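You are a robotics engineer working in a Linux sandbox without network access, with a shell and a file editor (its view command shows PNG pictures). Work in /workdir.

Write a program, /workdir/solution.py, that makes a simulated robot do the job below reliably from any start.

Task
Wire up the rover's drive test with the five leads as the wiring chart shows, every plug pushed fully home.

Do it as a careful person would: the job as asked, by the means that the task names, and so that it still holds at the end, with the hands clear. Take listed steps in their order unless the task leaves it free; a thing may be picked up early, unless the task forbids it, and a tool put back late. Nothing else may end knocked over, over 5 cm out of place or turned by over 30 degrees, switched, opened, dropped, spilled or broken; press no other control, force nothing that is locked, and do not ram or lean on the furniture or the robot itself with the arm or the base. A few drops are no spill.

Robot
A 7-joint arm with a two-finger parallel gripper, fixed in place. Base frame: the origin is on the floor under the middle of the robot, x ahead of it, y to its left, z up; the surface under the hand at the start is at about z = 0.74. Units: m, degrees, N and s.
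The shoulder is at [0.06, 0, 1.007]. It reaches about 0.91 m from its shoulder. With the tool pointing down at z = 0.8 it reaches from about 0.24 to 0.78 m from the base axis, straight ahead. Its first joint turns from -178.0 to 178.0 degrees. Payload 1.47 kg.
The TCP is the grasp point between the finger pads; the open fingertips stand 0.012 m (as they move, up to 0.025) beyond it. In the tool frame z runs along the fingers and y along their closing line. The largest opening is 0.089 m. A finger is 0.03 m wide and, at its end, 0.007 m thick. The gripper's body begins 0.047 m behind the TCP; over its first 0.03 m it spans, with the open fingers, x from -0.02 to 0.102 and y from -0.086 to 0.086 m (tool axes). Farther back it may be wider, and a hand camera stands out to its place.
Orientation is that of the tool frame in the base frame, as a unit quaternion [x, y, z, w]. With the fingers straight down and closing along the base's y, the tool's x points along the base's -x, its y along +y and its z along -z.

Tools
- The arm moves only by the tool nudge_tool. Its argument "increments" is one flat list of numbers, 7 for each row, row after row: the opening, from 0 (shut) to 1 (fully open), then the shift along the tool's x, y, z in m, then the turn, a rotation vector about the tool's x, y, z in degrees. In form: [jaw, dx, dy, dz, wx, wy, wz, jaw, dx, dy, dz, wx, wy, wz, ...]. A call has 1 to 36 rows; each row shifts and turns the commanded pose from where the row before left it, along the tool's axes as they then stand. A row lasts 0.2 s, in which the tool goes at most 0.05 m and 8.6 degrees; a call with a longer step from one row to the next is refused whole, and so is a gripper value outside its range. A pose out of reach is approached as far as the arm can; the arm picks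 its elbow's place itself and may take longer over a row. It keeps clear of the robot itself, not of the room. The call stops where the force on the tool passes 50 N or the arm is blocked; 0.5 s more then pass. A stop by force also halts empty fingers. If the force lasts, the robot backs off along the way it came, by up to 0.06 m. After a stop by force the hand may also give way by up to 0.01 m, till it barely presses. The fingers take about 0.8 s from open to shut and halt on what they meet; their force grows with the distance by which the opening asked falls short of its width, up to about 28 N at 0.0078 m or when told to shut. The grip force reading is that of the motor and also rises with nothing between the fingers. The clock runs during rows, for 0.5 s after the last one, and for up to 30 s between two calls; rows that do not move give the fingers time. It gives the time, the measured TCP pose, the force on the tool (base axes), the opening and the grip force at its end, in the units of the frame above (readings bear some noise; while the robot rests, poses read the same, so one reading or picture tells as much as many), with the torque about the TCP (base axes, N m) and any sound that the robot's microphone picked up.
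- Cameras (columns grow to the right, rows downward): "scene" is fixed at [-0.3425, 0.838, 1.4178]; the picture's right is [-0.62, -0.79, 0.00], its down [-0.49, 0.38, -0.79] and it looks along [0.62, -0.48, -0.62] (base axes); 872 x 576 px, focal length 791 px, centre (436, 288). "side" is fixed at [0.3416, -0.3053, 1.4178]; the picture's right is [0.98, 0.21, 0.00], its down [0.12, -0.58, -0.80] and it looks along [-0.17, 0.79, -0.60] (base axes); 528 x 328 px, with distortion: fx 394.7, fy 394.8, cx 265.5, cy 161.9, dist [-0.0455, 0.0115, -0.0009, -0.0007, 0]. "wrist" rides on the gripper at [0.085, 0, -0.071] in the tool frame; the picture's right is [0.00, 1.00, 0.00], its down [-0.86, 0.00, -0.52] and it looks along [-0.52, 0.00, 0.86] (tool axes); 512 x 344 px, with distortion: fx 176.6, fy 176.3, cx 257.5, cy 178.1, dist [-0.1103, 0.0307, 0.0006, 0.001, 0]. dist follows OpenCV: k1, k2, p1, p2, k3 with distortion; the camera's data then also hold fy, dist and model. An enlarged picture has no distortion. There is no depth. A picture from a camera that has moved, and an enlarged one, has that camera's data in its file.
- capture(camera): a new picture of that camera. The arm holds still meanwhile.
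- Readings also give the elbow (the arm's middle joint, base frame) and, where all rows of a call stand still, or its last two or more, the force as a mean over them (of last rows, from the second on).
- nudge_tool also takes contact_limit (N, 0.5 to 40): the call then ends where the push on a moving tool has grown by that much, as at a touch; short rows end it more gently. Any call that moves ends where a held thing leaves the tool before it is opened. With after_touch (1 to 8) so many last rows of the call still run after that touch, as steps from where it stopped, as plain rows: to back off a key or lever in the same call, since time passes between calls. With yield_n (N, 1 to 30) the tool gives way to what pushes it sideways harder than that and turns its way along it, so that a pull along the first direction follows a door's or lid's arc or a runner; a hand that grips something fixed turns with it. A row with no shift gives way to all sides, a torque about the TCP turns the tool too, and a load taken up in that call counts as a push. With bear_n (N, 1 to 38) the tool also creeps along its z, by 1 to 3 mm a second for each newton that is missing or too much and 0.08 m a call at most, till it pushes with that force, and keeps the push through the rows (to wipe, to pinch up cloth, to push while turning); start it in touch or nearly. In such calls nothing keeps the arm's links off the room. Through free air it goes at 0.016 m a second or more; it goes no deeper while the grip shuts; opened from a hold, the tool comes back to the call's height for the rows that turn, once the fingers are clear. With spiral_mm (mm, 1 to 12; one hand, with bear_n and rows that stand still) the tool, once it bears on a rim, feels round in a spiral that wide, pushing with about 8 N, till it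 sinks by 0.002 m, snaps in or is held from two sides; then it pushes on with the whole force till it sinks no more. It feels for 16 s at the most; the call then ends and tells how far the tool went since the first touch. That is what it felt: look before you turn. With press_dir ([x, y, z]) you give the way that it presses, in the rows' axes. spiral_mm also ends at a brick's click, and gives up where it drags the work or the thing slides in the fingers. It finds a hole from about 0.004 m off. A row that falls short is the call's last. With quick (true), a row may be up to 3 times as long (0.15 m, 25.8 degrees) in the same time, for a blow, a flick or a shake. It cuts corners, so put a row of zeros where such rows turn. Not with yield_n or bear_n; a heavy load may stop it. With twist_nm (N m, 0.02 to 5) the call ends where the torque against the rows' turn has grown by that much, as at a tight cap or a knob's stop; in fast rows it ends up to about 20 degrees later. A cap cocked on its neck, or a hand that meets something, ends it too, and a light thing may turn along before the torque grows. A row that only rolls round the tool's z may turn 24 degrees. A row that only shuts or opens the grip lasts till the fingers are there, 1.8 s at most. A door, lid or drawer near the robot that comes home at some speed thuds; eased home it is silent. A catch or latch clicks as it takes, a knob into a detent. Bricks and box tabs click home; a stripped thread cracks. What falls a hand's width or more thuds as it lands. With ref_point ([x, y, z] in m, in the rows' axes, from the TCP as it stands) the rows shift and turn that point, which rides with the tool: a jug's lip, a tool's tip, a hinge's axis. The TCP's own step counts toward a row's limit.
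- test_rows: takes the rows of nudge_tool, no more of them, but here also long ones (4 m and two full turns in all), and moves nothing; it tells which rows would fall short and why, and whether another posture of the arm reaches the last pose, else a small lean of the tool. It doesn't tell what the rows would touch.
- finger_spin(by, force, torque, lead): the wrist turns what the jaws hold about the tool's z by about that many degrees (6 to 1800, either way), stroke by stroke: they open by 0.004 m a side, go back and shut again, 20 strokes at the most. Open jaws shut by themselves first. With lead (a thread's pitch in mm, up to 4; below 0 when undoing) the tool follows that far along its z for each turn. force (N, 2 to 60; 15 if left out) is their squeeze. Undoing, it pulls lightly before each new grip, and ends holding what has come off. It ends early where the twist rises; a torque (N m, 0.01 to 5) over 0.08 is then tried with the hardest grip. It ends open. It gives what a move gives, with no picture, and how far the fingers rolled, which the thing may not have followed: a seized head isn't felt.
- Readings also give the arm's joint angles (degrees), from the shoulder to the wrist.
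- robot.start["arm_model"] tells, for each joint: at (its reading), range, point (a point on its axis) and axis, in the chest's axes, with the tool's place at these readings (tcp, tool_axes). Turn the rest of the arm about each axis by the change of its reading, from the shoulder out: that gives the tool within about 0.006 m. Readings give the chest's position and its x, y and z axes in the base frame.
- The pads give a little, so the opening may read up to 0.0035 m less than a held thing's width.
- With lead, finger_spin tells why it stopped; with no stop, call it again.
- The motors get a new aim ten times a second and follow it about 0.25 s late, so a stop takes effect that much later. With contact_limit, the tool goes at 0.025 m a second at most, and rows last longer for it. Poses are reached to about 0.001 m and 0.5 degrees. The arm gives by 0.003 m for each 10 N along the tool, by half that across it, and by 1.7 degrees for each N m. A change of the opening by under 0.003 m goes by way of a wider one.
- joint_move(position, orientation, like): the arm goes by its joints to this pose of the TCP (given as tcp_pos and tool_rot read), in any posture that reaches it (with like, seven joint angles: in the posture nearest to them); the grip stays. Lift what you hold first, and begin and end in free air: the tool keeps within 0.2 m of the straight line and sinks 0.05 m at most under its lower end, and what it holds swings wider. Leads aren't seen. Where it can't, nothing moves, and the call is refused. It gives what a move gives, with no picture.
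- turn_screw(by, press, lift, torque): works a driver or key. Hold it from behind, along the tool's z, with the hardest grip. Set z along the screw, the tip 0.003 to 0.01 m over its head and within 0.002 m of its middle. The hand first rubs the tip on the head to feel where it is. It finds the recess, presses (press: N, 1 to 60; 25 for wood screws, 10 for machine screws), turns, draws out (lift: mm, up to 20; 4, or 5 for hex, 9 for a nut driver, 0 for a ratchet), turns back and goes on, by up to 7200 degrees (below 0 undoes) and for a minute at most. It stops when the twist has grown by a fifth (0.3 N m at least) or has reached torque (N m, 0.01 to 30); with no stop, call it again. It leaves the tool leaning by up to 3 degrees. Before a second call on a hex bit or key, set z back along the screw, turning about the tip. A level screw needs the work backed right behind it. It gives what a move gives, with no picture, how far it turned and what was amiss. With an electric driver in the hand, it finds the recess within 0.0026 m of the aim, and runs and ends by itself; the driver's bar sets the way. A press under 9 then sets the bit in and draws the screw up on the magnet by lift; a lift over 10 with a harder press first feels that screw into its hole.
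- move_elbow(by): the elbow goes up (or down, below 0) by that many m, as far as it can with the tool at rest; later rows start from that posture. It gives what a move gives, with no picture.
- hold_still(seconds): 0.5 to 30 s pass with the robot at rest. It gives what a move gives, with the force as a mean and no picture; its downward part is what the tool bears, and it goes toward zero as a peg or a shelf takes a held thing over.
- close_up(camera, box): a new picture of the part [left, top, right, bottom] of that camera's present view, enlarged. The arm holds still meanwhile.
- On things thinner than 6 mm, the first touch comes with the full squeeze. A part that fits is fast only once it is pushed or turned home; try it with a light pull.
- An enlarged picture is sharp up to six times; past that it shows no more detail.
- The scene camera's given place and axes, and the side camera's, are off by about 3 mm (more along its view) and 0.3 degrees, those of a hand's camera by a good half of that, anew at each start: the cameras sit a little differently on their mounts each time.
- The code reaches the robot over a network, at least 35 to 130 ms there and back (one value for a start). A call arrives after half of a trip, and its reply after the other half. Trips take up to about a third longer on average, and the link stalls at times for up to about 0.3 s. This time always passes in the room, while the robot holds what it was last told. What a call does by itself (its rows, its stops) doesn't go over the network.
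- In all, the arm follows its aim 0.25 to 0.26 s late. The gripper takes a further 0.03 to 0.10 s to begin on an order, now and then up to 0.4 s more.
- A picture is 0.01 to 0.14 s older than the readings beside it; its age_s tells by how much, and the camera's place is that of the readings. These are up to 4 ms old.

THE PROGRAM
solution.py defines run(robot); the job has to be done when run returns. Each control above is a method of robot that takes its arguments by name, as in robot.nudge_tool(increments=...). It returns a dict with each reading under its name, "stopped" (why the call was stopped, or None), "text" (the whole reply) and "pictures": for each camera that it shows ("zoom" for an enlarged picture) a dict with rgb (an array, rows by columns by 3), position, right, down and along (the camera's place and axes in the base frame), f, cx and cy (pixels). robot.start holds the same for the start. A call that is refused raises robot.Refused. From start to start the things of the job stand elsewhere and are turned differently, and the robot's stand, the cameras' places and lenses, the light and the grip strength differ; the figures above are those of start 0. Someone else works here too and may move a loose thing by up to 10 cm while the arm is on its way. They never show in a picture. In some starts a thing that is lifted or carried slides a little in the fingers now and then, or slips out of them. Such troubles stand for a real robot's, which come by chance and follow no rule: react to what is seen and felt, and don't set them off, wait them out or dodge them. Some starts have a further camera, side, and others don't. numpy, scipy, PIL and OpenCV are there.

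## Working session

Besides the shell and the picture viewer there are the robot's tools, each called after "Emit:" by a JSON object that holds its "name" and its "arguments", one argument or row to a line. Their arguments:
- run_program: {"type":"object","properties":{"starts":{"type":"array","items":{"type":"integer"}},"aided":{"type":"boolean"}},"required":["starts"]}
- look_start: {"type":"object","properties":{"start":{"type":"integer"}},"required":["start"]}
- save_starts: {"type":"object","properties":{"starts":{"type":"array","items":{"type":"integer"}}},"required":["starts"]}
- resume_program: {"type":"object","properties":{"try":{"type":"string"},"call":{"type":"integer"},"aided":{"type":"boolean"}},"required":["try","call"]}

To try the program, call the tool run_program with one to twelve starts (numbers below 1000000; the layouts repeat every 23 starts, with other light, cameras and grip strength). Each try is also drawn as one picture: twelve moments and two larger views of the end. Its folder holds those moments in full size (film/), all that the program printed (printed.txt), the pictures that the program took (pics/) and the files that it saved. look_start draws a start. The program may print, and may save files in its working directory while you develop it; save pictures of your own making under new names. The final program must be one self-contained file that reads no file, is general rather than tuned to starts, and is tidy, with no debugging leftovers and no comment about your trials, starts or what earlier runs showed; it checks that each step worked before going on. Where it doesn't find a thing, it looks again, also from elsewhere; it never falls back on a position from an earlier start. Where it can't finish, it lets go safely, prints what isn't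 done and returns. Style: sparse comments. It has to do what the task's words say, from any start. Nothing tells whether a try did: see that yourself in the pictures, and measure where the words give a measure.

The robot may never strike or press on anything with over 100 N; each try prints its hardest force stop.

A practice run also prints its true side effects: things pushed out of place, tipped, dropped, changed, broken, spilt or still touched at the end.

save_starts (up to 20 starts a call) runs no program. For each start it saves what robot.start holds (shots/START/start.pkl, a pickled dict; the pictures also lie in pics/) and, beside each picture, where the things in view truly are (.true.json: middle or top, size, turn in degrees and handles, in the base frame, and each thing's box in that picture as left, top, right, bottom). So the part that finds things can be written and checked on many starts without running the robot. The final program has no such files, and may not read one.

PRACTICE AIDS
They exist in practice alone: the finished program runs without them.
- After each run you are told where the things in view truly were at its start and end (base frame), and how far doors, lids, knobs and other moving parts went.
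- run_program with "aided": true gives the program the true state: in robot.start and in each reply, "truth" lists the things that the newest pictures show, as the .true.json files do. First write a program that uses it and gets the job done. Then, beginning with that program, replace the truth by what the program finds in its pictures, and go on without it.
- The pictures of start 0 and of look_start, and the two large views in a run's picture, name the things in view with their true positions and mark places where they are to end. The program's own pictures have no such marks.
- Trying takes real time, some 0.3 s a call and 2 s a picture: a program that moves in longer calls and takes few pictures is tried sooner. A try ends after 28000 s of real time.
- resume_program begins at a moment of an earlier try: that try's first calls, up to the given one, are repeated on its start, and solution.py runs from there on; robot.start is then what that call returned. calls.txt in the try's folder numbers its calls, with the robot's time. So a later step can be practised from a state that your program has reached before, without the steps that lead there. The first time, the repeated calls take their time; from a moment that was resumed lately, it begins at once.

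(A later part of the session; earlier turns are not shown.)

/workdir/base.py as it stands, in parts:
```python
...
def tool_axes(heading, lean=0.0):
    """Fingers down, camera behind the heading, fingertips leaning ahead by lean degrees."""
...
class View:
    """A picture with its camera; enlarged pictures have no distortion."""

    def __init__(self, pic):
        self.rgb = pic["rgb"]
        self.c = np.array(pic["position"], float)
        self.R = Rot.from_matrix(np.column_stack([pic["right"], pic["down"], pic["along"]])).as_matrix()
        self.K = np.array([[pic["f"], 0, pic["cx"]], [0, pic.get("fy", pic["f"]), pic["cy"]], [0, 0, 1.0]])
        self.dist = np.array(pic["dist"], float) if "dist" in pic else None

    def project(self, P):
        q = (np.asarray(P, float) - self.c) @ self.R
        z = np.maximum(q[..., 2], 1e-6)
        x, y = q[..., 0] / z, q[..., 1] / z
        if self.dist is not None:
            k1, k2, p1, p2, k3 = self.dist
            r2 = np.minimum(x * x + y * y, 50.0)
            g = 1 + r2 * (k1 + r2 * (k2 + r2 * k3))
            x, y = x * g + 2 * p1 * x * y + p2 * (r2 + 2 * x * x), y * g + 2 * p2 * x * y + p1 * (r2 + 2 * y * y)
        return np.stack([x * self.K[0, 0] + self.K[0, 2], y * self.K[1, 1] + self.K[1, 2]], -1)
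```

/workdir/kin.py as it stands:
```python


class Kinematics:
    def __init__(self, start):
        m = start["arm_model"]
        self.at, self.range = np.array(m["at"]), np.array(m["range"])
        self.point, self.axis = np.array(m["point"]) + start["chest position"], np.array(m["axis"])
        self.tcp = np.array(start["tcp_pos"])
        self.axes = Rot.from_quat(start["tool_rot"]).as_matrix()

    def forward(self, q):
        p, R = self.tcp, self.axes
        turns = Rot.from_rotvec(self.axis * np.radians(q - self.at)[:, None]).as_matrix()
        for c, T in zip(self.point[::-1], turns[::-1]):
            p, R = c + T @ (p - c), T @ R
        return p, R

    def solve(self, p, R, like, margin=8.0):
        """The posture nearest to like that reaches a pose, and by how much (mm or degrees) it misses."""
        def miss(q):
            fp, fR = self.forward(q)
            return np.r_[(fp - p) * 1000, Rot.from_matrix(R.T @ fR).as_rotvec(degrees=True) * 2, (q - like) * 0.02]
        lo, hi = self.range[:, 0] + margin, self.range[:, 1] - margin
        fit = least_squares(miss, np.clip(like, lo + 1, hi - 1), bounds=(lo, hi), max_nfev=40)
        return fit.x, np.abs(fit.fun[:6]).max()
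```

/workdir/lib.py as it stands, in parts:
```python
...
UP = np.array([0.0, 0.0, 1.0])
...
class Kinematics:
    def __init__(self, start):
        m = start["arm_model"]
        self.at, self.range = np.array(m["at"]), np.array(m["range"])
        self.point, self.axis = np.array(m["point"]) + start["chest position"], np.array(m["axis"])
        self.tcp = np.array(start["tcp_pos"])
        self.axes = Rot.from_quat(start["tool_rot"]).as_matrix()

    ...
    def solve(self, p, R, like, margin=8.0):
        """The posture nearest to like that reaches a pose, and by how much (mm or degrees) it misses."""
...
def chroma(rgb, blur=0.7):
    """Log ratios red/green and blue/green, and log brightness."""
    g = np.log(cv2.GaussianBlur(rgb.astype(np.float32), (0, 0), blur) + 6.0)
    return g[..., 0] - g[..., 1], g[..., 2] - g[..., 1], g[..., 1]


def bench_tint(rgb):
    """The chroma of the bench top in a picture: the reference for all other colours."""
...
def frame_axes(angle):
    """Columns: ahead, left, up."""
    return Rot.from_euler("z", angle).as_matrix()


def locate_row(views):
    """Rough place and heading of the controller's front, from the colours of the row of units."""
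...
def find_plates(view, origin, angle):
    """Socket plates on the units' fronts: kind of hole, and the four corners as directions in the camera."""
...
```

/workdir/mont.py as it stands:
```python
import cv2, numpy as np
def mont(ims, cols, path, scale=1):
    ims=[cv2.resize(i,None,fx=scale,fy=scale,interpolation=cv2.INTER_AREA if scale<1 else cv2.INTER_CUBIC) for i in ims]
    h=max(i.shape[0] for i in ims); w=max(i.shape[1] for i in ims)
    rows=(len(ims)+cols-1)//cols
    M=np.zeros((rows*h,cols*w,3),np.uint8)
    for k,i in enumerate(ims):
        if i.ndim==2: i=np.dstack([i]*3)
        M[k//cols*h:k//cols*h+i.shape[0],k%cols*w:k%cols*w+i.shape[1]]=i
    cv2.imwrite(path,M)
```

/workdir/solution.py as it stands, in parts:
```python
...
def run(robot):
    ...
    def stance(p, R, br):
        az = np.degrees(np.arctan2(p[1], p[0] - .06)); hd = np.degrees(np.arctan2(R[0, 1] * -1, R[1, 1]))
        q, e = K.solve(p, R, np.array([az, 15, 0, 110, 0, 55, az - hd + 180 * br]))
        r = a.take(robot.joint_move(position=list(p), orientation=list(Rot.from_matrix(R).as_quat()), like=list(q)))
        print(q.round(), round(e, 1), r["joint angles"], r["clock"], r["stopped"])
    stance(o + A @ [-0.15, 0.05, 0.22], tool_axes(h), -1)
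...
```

```bash
cd /workdir; cat > arm.py <<'E'


class Arm:
    def __init__(self, robot):
        self.robot, self.jaw = robot, 1.0
        self.kin = Kinematics(robot.start)
        self.take(robot.start)
        self.wrist = robot.start["pictures"]["wrist"]
        seen = View(self.wrist)
        self.mount = (seen.c - self.p) @ self.R, self.R.T @ seen.R
        self.lens_error = np.zeros(6)

    def take(self, reply):
        self.last = reply
        self.p = np.array(reply["tcp_pos"], float)
        self.R = Rot.from_quat(reply["tool_rot"]).as_matrix()
        self.q = np.array(reply["joint angles"], float)
        return reply

    def rows(self, goals, step=0.04, turn=8.0, jaw=None):
        jaw = self.jaw if jaw is None else jaw
        p, R, out = self.p, self.R, []
        for goal, axes in goals:
            w = Rot.from_matrix(R.T @ axes).as_rotvec(degrees=True)
            n = max(1, math.ceil(np.linalg.norm(goal - p) / step), math.ceil(np.linalg.norm(w) / turn))
            d, dR = (goal - p) / n, Rot.from_rotvec(w / n, degrees=True).as_matrix()
            for _ in range(n):
                out.append([jaw, *(R.T @ d), *(w / n)])
                R = R @ dR
            p = goal
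        return out

    def run(self, rows, **options):
        for i in range(0, len(rows), 36):
            flat = [float(v) for row in rows[i:i + 36] for v in row]
            reply = self.take(self.robot.nudge_tool(increments=flat, **options))
            if reply["stopped"]:
                break
        self.jaw = rows[-1][0]
        return reply

    def go(self, p, R=None, step=0.04, jaw=None, **options):
        return self.run(self.rows([(np.asarray(p, float), self.R if R is None else R)], step, jaw=jaw), **options)

    def posture(self, p, R, side):
        """Joint angles for a pose with the last joint on one side (-1 or 1) of its dead zone."""
        bearing = math.atan2(p[1] - self.kin.point[0][1], p[0] - self.kin.point[0][0])
        turn = math.degrees(wrap(bearing - math.atan2(-R[0, 1], R[1, 1])))
        like = np.array([math.degrees(bearing), 20, 0, 105, 0, 50, np.clip(turn + 180 * side, -165, 165)])
        return self.kin.solve(p, R, like)

    def swing(self, p, R, side):
        q, _ = self.posture(p, R, side)
        return self.take(self.robot.joint_move(position=[float(v) for v in p], like=[float(v) for v in q],
                                               orientation=[float(v) for v in Rot.from_matrix(R).as_quat()]))

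    def close_up(self, points):
        """An enlarged hand-camera picture that holds these points."""
        eye = self.R @ self.mount[1]
        whole = View(dict(self.wrist, position=self.p + self.R @ self.mount[0], right=eye[:, 0], down=eye[:, 1], along=eye[:, 2]))
        uv, size = whole.project(np.array(points)), whole.rgb.shape[1::-1]
        lo, hi = np.clip(uv.min(0), 0, np.subtract(size, 24)), np.clip(uv.max(0) + 1, 24, size)
        view = View(self.robot.close_up(camera="wrist", box=[int(v) for v in (*lo, *hi)])["pictures"]["zoom"])
        view.tool_R = view.R @ self.mount[1].T
        view.tool_p = view.c - view.tool_R @ self.mount[0]
        view.c, view.R = corrected(view, self.lens_error)
        return view
E
cat >> base.py <<'E'


def wrap(angle):
    return (angle + math.pi) % (2 * math.pi) - math.pi


def corrected(view, error):
    return view.c + view.R @ error[:3], view.R @ Rot.from_rotvec(error[3:]).as_matrix()
E
cat base.py kin.py arm.py see.py plates.py > lib.py
cat lib.py > solution.py; cat >> solution.py <<'E'

import pickle
def run(robot):
    a = Arm(robot)
    _, o, ang = locate_row([View(robot.start["pictures"][c]) for c in ("scene", "wrist")])
    A = frame_axes(ang); h = A[:, 0]
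    out = {}
    a.swing(o + A @ [-0.15, 0.05, 0.22], tool_axes(h), -1)
    out["over"] = a.close_up([o + A @ [x, y, 0] for x in (-0.3, 0.05) for y in (-0.45, 0.4)])
    _, o, ang = locate_row([out["over"]])
    A = frame_axes(ang); h = A[:, 0]
    for k, y0 in enumerate((0.25, 0, -0.25)):
        out[f"top{k}"] = a.close_up([o + A @ [x, y0 + y, 0] for x in (-0.22, 0.0) for y in (-0.15, 0.15)])
    def look(name, l, half, back, up, lean, yaw=0, l2=None):
        R = tool_axes(frame_axes(ang + np.radians(yaw))[:, 0], lean)
        cam = o + A @ [-back, l, up]
        r = a.go(cam - R @ [0.085, 0, -0.071], R)
        if r["stopped"]: print(name, r["stopped"])
        l = l if l2 is None else l2
        out[name] = a.close_up([o + A @ [0, l + y, z] for z in (0, 0.06) for y in (-half, half)])
    look("hi", 0.0, 0.1, 0.15, 0.26, 0)
    look("a", 0.26, 0.1, 0.17, 0.16, 18)
    look("b", 0.16, 0.14, 0.16, 0.16, 15)
    look("c", 0.04, 0.14, 0.16, 0.16, 15)
    look("yaw", 0.04, 0.1, 0.16, 0.2, 10, -25, 0)
    a.go(o + A @ [-0.15, -0.0, 0.22], tool_axes(h))
    a.swing(o + A @ [-0.15, -0.25, 0.22], tool_axes(h), 1)
    look("g", -0.39, 0.1, 0.17, 0.16, 18)
    look("f", -0.30, 0.14, 0.16, 0.16, 15)
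    look("e", -0.19, 0.14, 0.16, 0.16, 15)
    look("d", -0.08, 0.14, 0.16, 0.16, 15)
    p0 = a.p.copy(); R0 = a.R.copy()
    for d in [0.0003] * 5 + [-0.0003] * 5:
        r = a.run([[1, d, d, d, 0, 0, 0]]); print(((a.p - p0) @ R0 * 1000).round(1), end=" ")
    out = {k: vars(v) for k, v in out.items()}
    out["over"]["frame"] = (o, ang)
    pickle.dump(out, open("out.pkl", "wb"))
E
```

```text
(no output)
```

Emit:
{"name": "run_program", "arguments": {
  "starts": [0,13,16,22]
}}

```text
start 0: the program ran to its end; ended at 37 s after 35 calls; force stops 0; side effects: none; picture: runs/006_start0/film.png
truly, at the start (base frame, m): yellow motor lead middle [0.031, 0.386, 0.739]; yellow motor plug middle [0.023, 0.497, 0.746], turned -20.0 degrees; yellow motor plug middle [0.108, 0.467, 0.747], turned -20.0 degrees; red power lead middle [0.082, 0.436, 0.743]; red power plug middle [0.154, 0.522, 0.746], turned -64.0 degrees; red power plug middle [0.194, 0.441, 0.746], turned -64.0 degrees; white data lead middle [0.222, 0.345, 0.744]; white data plug middle [0.26, 0.449, 0.746], turned -43.0 degrees; white data plug middle [0.326, 0.388, 0.746], turned -45.0 degrees; blue network lead middle [0.285, 0.327, 0.743]; blue network plug middle [0.311, 0.437, 0.746], turned -36.0 degrees; blue network plug middle [0.383, 0.384, 0.746], turned -36.0 degrees; yellow motor lead middle [0.339, 0.196, 0.743]; yellow motor plug middle [0.359, 0.306, 0.746], turned -34.0 degrees; yellow motor plug middle [0.434, 0.256, 0.746], turned -34.0 degrees
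truly, at the end (base frame, m): yellow motor lead middle [0.031, 0.386, 0.739]; yellow motor plug middle [0.023, 0.497, 0.746], turned -20.0 degrees; yellow motor plug middle [0.108, 0.467, 0.747], turned -20.0 degrees; red power lead middle [0.082, 0.436, 0.743]; red power plug middle [0.154, 0.522, 0.746], turned -64.0 degrees; red power plug middle [0.194, 0.441, 0.746], turned -64.0 degrees; white data lead middle [0.222, 0.345, 0.744]; white data plug middle [0.26, 0.449, 0.746], turned -43.0 degrees; white data plug middle [0.326, 0.388, 0.746], turned -45.0 degrees; blue network lead middle [0.285, 0.327, 0.743]; blue network plug middle [0.311, 0.437, 0.746], turned -36.0 degrees; blue network plug middle [0.383, 0.384, 0.746], turned -36.0 degrees; yellow motor lead middle [0.339, 0.196, 0.743]; yellow motor plug middle [0.359, 0.306, 0.746], turned -34.0 degrees; yellow motor plug middle [0.434, 0.256, 0.746], turned -34.0 degrees; wiring chart middle [0.519, 0.634, 0.873], turned -55.0 degrees
[0.2 1.8 0.2] [0.3 1.7 0.3] [1.4 2.6 1.2] [1.4 2.5 1.2] [1.4 3.2 1.5] [1.3 3.2 1.2] [1.5 2.3 0.5] [1.1 1.8 0.3] [1.3 1.5 0.5] [ 0.8  1.6 -0.3]

start 13: the program ran to its end; ended at 37 s after 35 calls; force stops 0; side effects: none; picture: runs/006_start13/film.png
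truly, at the start (base frame, m): yellow motor lead middle [0.171, 0.498, 0.743]; yellow motor plug middle [0.195, 0.608, 0.746], turned -36.0 degrees; yellow motor plug middle [0.268, 0.554, 0.746], turned -36.0 degrees; red power lead middle [0.337, 0.32, 0.744]; red power plug middle [0.366, 0.428, 0.746], turned -39.0 degrees; red power plug middle [0.437, 0.372, 0.746], turned -39.0 degrees; white data lead middle [0.36, 0.298, 0.744]; white data plug middle [0.395, 0.407, 0.746], turned -47.0 degrees; white data plug middle [0.456, 0.341, 0.746], turned -47.0 degrees; blue network lead middle [0.337, 0.174, 0.741]; blue network plug middle [0.382, 0.279, 0.747], turned -46.0 degrees; blue network plug middle [0.444, 0.214, 0.746], turned -46.0 degrees; yellow motor lead middle [0.543, 0.141, 0.743]; yellow motor plug middle [0.523, 0.251, 0.746], turned -13.0 degrees; yellow motor plug middle [0.611, 0.231, 0.746], turned -13.0 degrees
truly, at the end (base frame, m): yellow motor lead middle [0.171, 0.498, 0.743]; yellow motor plug middle [0.195, 0.608, 0.746], turned -36.0 degrees; yellow motor plug middle [0.268, 0.554, 0.746], turned -36.0 degrees; red power lead middle [0.337, 0.32, 0.744]; red power plug middle [0.366, 0.428, 0.746], turned -39.0 degrees; red power plug middle [0.437, 0.372, 0.746], turned -39.0 degrees; white data lead middle [0.36, 0.298, 0.744]; white data plug middle [0.395, 0.407, 0.746], turned -47.0 degrees; white data plug middle [0.456, 0.341, 0.746], turned -47.0 degrees; blue network lead middle [0.337, 0.174, 0.741]; blue network plug middle [0.382, 0.279, 0.747], turned -46.0 degrees; blue network plug middle [0.444, 0.214, 0.746], turned -46.0 degrees; yellow motor lead middle [0.543, 0.141, 0.743]; yellow motor plug middle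 [0.523, 0.251, 0.746], turned -13.0 degrees; yellow motor plug middle [0.611, 0.231, 0.746], turned -13.0 degrees; wiring chart middle [0.727, 0.536, 0.873], turned -60.0 degrees
[ 0.5  0.2 -0.1] [1.1 1.1 0.8] [1.1 0.9 0.7] [1.1 0.9 0.7] [2.1 1.8 1.6] [2.  1.7 1.5] [1.  0.8 0.8] [1.  0.9 0.8] [1.  0.9 0.8] [ 0.2 -0.1 -0.1]

start 16: the program ran to its end; ended at 38 s after 35 calls; force stops 0; side effects: none; picture: runs/006_start16/film.png
truly, at the start (base frame, m): yellow motor lead middle [0.308, 0.345, 0.744]; yellow motor plug middle [0.295, 0.458, 0.746], turned -16.0 degrees; yellow motor plug middle [0.379, 0.429, 0.747], turned -16.0 degrees; red power lead middle [0.35, 0.404, 0.743]; red power plug middle [0.408, 0.501, 0.746], turned -54.0 degrees; red power plug middle [0.459, 0.426, 0.746], turned -51.0 degrees; white data lead middle [0.423, 0.268, 0.744]; white data plug middle [0.466, 0.369, 0.746], turned -45.0 degrees; white data plug middle [0.527, 0.31, 0.747], turned -47.0 degrees; blue network lead middle [0.509, 0.226, 0.743]; blue network plug middle [0.591, 0.305, 0.746], turned -69.0 degrees; blue network plug middle [0.622, 0.22, 0.746], turned -70.0 degrees; yellow motor lead middle [0.683, 0.048, 0.743]; yellow motor plug middle [0.683, 0.161, 0.746], turned -23.0 degrees; yellow motor plug middle [0.766, 0.125, 0.746], turned -23.0 degrees
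truly, at the end (base frame, m): yellow motor lead middle [0.308, 0.345, 0.744]; yellow motor plug middle [0.295, 0.458, 0.746], turned -16.0 degrees; yellow motor plug middle [0.379, 0.429, 0.747], turned -16.0 degrees; red power lead middle [0.35, 0.404, 0.743]; red power plug middle [0.408, 0.501, 0.746], turned -54.0 degrees; red power plug middle [0.459, 0.426, 0.746], turned -51.0 degrees; white data lead middle [0.423, 0.268, 0.744]; white data plug middle [0.466, 0.369, 0.746], turned -45.0 degrees; white data plug middle [0.527, 0.31, 0.747], turned -47.0 degrees; blue network lead middle [0.509, 0.226, 0.743]; blue network plug middle [0.591, 0.305, 0.746], turned -69.0 degrees; blue network plug middle [0.622, 0.22, 0.746], turned -70.0 degrees; yellow motor lead middle [0.683, 0.048, 0.743]; yellow motor plug middle [0.683, 0.161, 0.746], turned -23.0 degrees; yellow motor plug middle [0.766, 0.125, 0.746], turned -23.0 degrees; wiring chart middle [0.706, 0.665, 0.873], turned -46.0 degrees
[ 0.2 -0.1  0.1] [0.9 1.5 0.7] [1.1 1.4 0.8] [1.1 1.4 0.8] [2.1 1.8 1.6] [1.9 1.7 0.4] [1.7 1.7 0.4] [1.  1.1 0.8] [0.9 1.2 0.6] [ 0.6  1.2 -0.5]

start 22: the program ran to its end; ended at 38 s after 35 calls; force stops 0; side effects: none; picture: runs/006_start22/film.png
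truly, at the start (base frame, m): yellow motor lead middle [0.111, 0.656, 0.743]; yellow motor plug middle [0.178, 0.746, 0.746], turned -60.0 degrees; yellow motor plug middle [0.223, 0.668, 0.746], turned -60.0 degrees; red power lead middle [0.211, 0.457, 0.744]; red power plug middle [0.269, 0.552, 0.746], turned -54.0 degrees; red power plug middle [0.321, 0.481, 0.746], turned -55.0 degrees; white data lead middle [0.23, 0.491, 0.743]; white data plug middle [0.248, 0.593, 0.746], turned -43.0 degrees; white data plug middle [0.335, 0.55, 0.746], turned -37.0 degrees; blue network lead middle [0.374, 0.299, 0.744]; blue network plug middle [0.38, 0.415, 0.746], turned -24.0 degrees; blue network plug middle [0.442, 0.378, 0.747], turned -14.0 degrees; yellow motor lead middle [0.465, 0.266, 0.744]; yellow motor plug middle [0.522, 0.364, 0.746], turned -52.0 degrees; yellow motor plug middle [0.574, 0.29, 0.746], turned -54.0 degrees
truly, at the end (base frame, m): yellow motor lead middle [0.111, 0.656, 0.743]; yellow motor plug middle [0.178, 0.746, 0.746], turned -60.0 degrees; yellow motor plug middle [0.223, 0.668, 0.746], turned -60.0 degrees; red power lead middle [0.211, 0.457, 0.744]; red power plug middle [0.269, 0.552, 0.746], turned -54.0 degrees; red power plug middle [0.321, 0.481, 0.746], turned -55.0 degrees; white data lead middle [0.23, 0.491, 0.743]; white data plug middle [0.248, 0.593, 0.746], turned -43.0 degrees; white data plug middle [0.335, 0.55, 0.746], turned -37.0 degrees; blue network lead middle [0.374, 0.299, 0.744]; blue network plug middle [0.38, 0.415, 0.746], turned -24.0 degrees; blue network plug middle [0.442, 0.378, 0.747], turned -14.0 degrees; yellow motor lead middle [0.465, 0.266, 0.744]; yellow motor plug middle [0.522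, 0.364, 0.746], turned -52.0 degrees; yellow motor plug middle [0.574, 0.29, 0.746], turned -54.0 degrees; wiring chart middle [0.491, 0.814, 0.873], turned -44.0 degrees
[-0.7  0.8  0.6] [-0.6  0.7  0.6] [-0.8 -0.2  1.6] [-0.9 -0.4  1.5] [-0.6  0.8  1.3] [-1.   0.3  0.5] [-2.1 -0.2  0.5] [-2.1 -0.3  0.5] [-2.6 -1.9 -0.3] [-2.5 -1.7 -0.3]
```

```bash
cd /workdir; ls runs
```

```text
003_start0
004_start0
005_start9
006_start0
006_start13
006_start16
006_start22
```

```bash
cd /workdir
cat > tb.py <<'E'
from lib import *
import pickle,sys
np.set_printoptions(suppress=True,linewidth=200,precision=2)
def load(d):
    o=pickle.load(open(d+'/out.pkl','rb')); V={}
    for k,p in o.items():
        v=View.__new__(View); v.__dict__.update(p); V[k]=v
    return V
if __name__=='__main__':
  for d in sys.argv[1:]:
    V=load(d); org,ang=V['over'].frame
    A=frame_axes(ang)
    obs=[]
    for k,v in V.items():
        if k.startswith('top') or k=='over': continue
        for q in find_plates(v,org,ang): q['name']=k; obs.append(q)
    obs.sort(key=lambda q:-q['at'][1])
    groups=[]
    for q in obs:
        if groups and abs(groups[-1][-1]['at'][1]-q['at'][1])<0.02: groups[-1].append(q)
        else: groups.append([q])
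    print(d,[(g[0]['kind'],len(g),len(set(q['kind'] for q in g))) for g in groups])
    n=len(groups)
    sg=np.array([[1,1],[-1,1],[-1,-1],[1,-1]])/2
    def res(x):
        e=x[:6]*1e-3; w,h=x[6:8]*1e-3; fs=1+x[8]*1e-3; r=[x[:3]/1.7*.1,x[3:6]/3*.1,[x[8]/3*.1]]
        for i,g in enumerate(groups):
            c=org+A@(x[9+4*i:12+4*i]*1e-3); l=frame_axes(ang+x[12+4*i]*1e-3)[:,1]
            P=c+sg[:,:1]*w*l+sg[:,1:]*h*UP
            for q in g:
                cc,R=corrected(q['view'],e)
                pc=(P-cc)@R; ray=q['rays']*[fs,fs,1]; ray/=np.linalg.norm(ray,axis=1,keepdims=True)
                dd=pc-ray*(pc*ray).sum(1,keepdims=True)
                r.append(dd.ravel()*1000)
        return np.concatenate(r)
    x0=np.r_[np.zeros(6),28,19.3,0,np.concatenate([[*(g[0]['at']*1000),0] for g in groups])]
    f=least_squares(res,x0)
    print('rms',f.fun[7:].std(),'cam',f.x[:6],'wh',f.x[6:8],'fs',f.x[8],'ang',np.degrees(ang))
    X=f.x[9:].reshape(-1,4)
    k=np.polyfit(X[:,1],X[:,0],1)
    print('slope deg',-np.degrees(k[0])+np.degrees(ang))
    print('x',X[:,0]-np.polyval(k,X[:,1])); print('dy',-np.diff(X[:,1])); print('z',X[:,2]); print('yaw',np.degrees(X[:,3]*1e-3+k[0]))
E
python3 tb.py runs/006*
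```

```text
runs/006_start0 [('motor', 2, 1), ('power', 2, 1), ('power', 2, 1), ('motor', 4, 1), ('power', 5, 1), ('data', 4, 1), ('motor', 5, 1), ('data', 2, 1), ('data', 3, 1), ('net', 2, 1), ('motor', 3, 1), ('net', 2, 1)]
rms 0.20798533466255106 cam [-2.01  2.28 -2.14 -3.82  4.06  1.56] wh [28.25 19.4 ] fs 0.5261014976311348 ang 46.5
slope deg 45.173012233594655
x [ 0.94  1.27 -0.73 -0.41 -0.23 -0.1  -0.9  -1.9  -0.45  0.87  0.83  0.8 ]
dy [91.21 48.24 81.55 45.91 45.94 45.65 79.73 46.11 45.83 84.57 90.81]
z [32.26 31.9  33.01 32.83 32.56 32.41 32.98 33.53 32.66 31.73 31.41 31.39]
yaw [ 0.04 -0.22 -0.01 -0.01  0.02 -0.04 -0.1   0.29  0.22 -0.22  0.   -0.43]
runs/006_start13 [('motor', 2, 1), ('power', 2, 1), ('power', 2, 1), ('motor', 4, 1), ('power', 5, 1), ('data', 4, 1), ('motor', 5, 1), ('data', 2, 1), ('data', 3, 1), ('net', 2, 1), ('motor', 2, 1), ('net', 2, 1)]
rms 0.12278190291666466 cam [-1.11 -2.35  2.66 -8.52  0.07  1.41] wh [28.22 19.29] fs 0.6158556040951461 ang 46.5
slope deg 44.991710366440564
x [ 0.76  0.96 -0.66 -0.41 -0.4  -0.46 -0.4   0.01 -0.17 -0.44  0.56  0.65]
dy [91.8  48.36 81.87 45.95 46.   45.94 79.98 45.92 46.08 83.95 90.27]
z [28.86 28.76 30.2  29.96 29.96 30.03 30.09 29.88 30.02 30.39 29.38 29.38]
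yaw [ 0.28  0.31  0.68  0.26  0.1   0.32 -0.12  0.01 -0.38 -0.16 -0.16 -0.15]
runs/006_start16 [('motor', 2, 1), ('power', 2, 1), ('power', 2, 1), ('motor', 4, 1), ('power', 5, 1), ('data', 4, 1), ('motor', 5, 1), ('data', 2, 1), ('data', 3, 1), ('net', 2, 1), ('motor', 2, 1), ('net', 2, 1)]
rms 0.11265219564616333 cam [-2.24  0.21  0.96  3.72  0.26  2.45] wh [28.47 19.79] fs 1.7017102677955986 ang 46.5
slope deg 44.97407151013972
x [-0.19 -0.17 -0.07  0.05  0.15  0.31  0.44  0.48 -0.24 -0.97  0.15  0.07]
dy [90.95 48.01 82.01 46.05 46.04 46.16 80.22 45.83 46.06 83.49 89.82]
z [32.51 32.55 32.48 32.36 32.23 32.06 31.88 31.8  32.51 33.06 32.66 32.75]
yaw [ 0.11  0.24 -0.03 -0.18 -0.03  0.13 -0.06  0.   -0.17 -0.   -0.11 -0.05]
runs/006_start22 [('motor', 2, 1), ('power', 2, 1), ('power', 2, 1), ('motor', 4, 1), ('power', 4, 1), ('data', 4, 1), ('motor', 5, 1), ('data', 2, 1), ('data', 3, 1), ('net', 2, 1), ('motor', 2, 1), ('net', 2, 1)]
rms 0.14561028726152384 cam [-3.4   0.38  3.72 -3.1   4.98  0.21] wh [28.25 19.38] fs 1.8804652435026967 ang 45.5
slope deg 45.08262956425726
x [ 0.39  0.54 -0.59 -0.01 -0.08 -0.1   0.03  0.32 -0.51 -1.25  0.47  0.79]
dy [91.44 48.23 81.71 45.91 45.94 45.98 80.01 45.69 46.06 83.82 90.52]
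z [31.69 31.61 33.19 32.77 32.98 33.   32.72 32.31 32.93 33.29 32.01 31.77]
yaw [ 0.15  0.01  0.05 -0.17  0.11  0.25 -0.07 -0.14  0.08  0.07  0.04 -0.11]
```

```bash
cd /workdir
python3 - <<'E'
from tb import *
from mont import *
ims=[]
for s in (0,13,16,22):
    V=load(f'runs/006_start{s}')
    print(s,{k:(None if bench_tint(v.rgb) is None else bench_tint(v.rgb).round(2).tolist()) for k,v in V.items() if k in('over','top0','top1','hi','a','c','e')})
    v=V['top1']; t=bench_tint(v.rgb)
    rg,bg,lum=(m-k for m,k in zip(chroma(v.rgb),t))
    ims+= [v.rgb[...,::-1].copy(),np.clip(128+(bg-rg)*300,0,255).astype(np.uint8),np.clip(128+lum*200,0,255).astype(np.uint8)]
    for n,m in dict(y=bg<-0.6,r=rg>0.6,b=(bg>0.6)&(lum>-1),w=(bg-rg>0.2)&(lum>0.05)).items():
        if m.sum()>30: print('  ',n,[np.percentile(x[m],[10,50,90]).round(2).tolist() for x in (rg,bg,lum)])
mont(ims,3,'v/a.png')
E
```

```text
0 {'over': [0.07999999821186066, -0.25, 4.989999771118164], 'top0': [0.07999999821186066, -0.25999999046325684, 5.070000171661377], 'top1': [0.09000000357627869, -0.25, 4.920000076293945], 'hi': [0.09000000357627869, -0.25, 4.789999961853027], 'a': [0.10000000149011612, -0.25999999046325684, 4.840000152587891], 'c': [0.10000000149011612, -0.25999999046325684, 4.78000020980835], 'e': [0.10000000149011612, -0.25, 4.800000190734863]}
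   y [[0.07, 0.09, 0.14], [-1.28, -0.87, -0.63], [-0.65, 0.08, 0.15]]
   r [[0.71, 0.82, 0.89], [0.02, 0.13, 0.17], [-1.05, -0.82, -0.73]]
   b [[-0.68, -0.55, -0.38], [0.69, 0.8, 0.85], [-0.84, -0.63, -0.43]]
   w [[-0.11, -0.1, -0.08], [0.17, 0.2, 0.2], [0.14, 0.24, 0.38]]
13 {'over': [0.20999999344348907, -0.3499999940395355, 4.809999942779541], 'top0': [0.20999999344348907, -0.3499999940395355, 4.829999923706055], 'top1': [0.20999999344348907, -0.3400000035762787, 4.820000171661377], 'hi': [0.20999999344348907, -0.3499999940395355, 4.579999923706055], 'a': [0.20999999344348907, -0.36000001430511475, 4.590000152587891], 'c': [0.20999999344348907, -0.36000001430511475, 4.519999980926514], 'e': [0.20999999344348907, -0.3499999940395355, 4.639999866485596]}
   y [[0.09, 0.11, 0.16], [-1.54, -1.32, -0.84], [-0.83, -0.09, 0.04]]
   r [[0.74, 0.9, 1.03], [-0.06, 0.07, 0.12], [-1.25, -1.0, -0.8]]
   b [[-0.6, -0.54, -0.47], [0.76, 0.8, 0.83], [-0.77, -0.41, -0.36]]
   w [[-0.12, -0.11, -0.09], [0.17, 0.19, 0.21], [0.15, 0.28, 0.43]]
16 {'over': [0.18000000715255737, -0.28999999165534973, 4.860000133514404], 'top0': [0.18000000715255737, -0.28999999165534973, 4.869999885559082], 'top1': [0.1899999976158142, -0.28999999165534973, 4.789999961853027], 'hi': [0.1899999976158142, -0.28999999165534973, 4.619999885559082], 'a': [0.20000000298023224, -0.28999999165534973, 4.519999980926514], 'c': [0.20000000298023224, -0.28999999165534973, 4.659999847412109], 'e': [0.1899999976158142, -0.2800000011920929, 4.679999828338623]}
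   y [[0.08, 0.09, 0.1], [-1.05, -0.9, -0.7], [-0.17, 0.03, 0.1]]
   r [[0.68, 0.85, 1.04], [0.02, 0.08, 0.13], [-1.21, -0.91, -0.78]]
   b [[-0.68, -0.54, -0.32], [0.67, 0.81, 0.86], [-0.84, -0.6, -0.46]]
   w [[-0.12, -0.11, -0.09], [0.17, 0.2, 0.21], [0.15, 0.29, 0.38]]
22 {'over': [0.10000000149011612, -0.25, 5.21999979019165], 'top0': [0.09000000357627869, -0.25, 5.25], 'top1': [0.10000000149011612, -0.25, 5.130000114440918], 'hi': [0.10000000149011612, -0.25999999046325684, 5.059999942779541], 'a': [0.10999999940395355, -0.25999999046325684, 5.110000133514404], 'c': [0.10999999940395355, -0.25999999046325684, 5.0], 'e': [0.10000000149011612, -0.25999999046325684, 5.079999923706055]}
   y [[0.09, 0.1, 0.15], [-1.24, -1.07, -0.75], [-0.6, -0.02, 0.02]]
   r [[0.73, 0.86, 0.97], [0.03, 0.12, 0.15], [-1.1, -0.93, -0.77]]
   b [[-0.6, -0.56, -0.41], [0.72, 0.8, 0.83], [-0.82, -0.53, -0.43]]
   w [[-0.1, -0.09, -0.08], [0.17, 0.19, 0.2], [0.13, 0.23, 0.36]]
```

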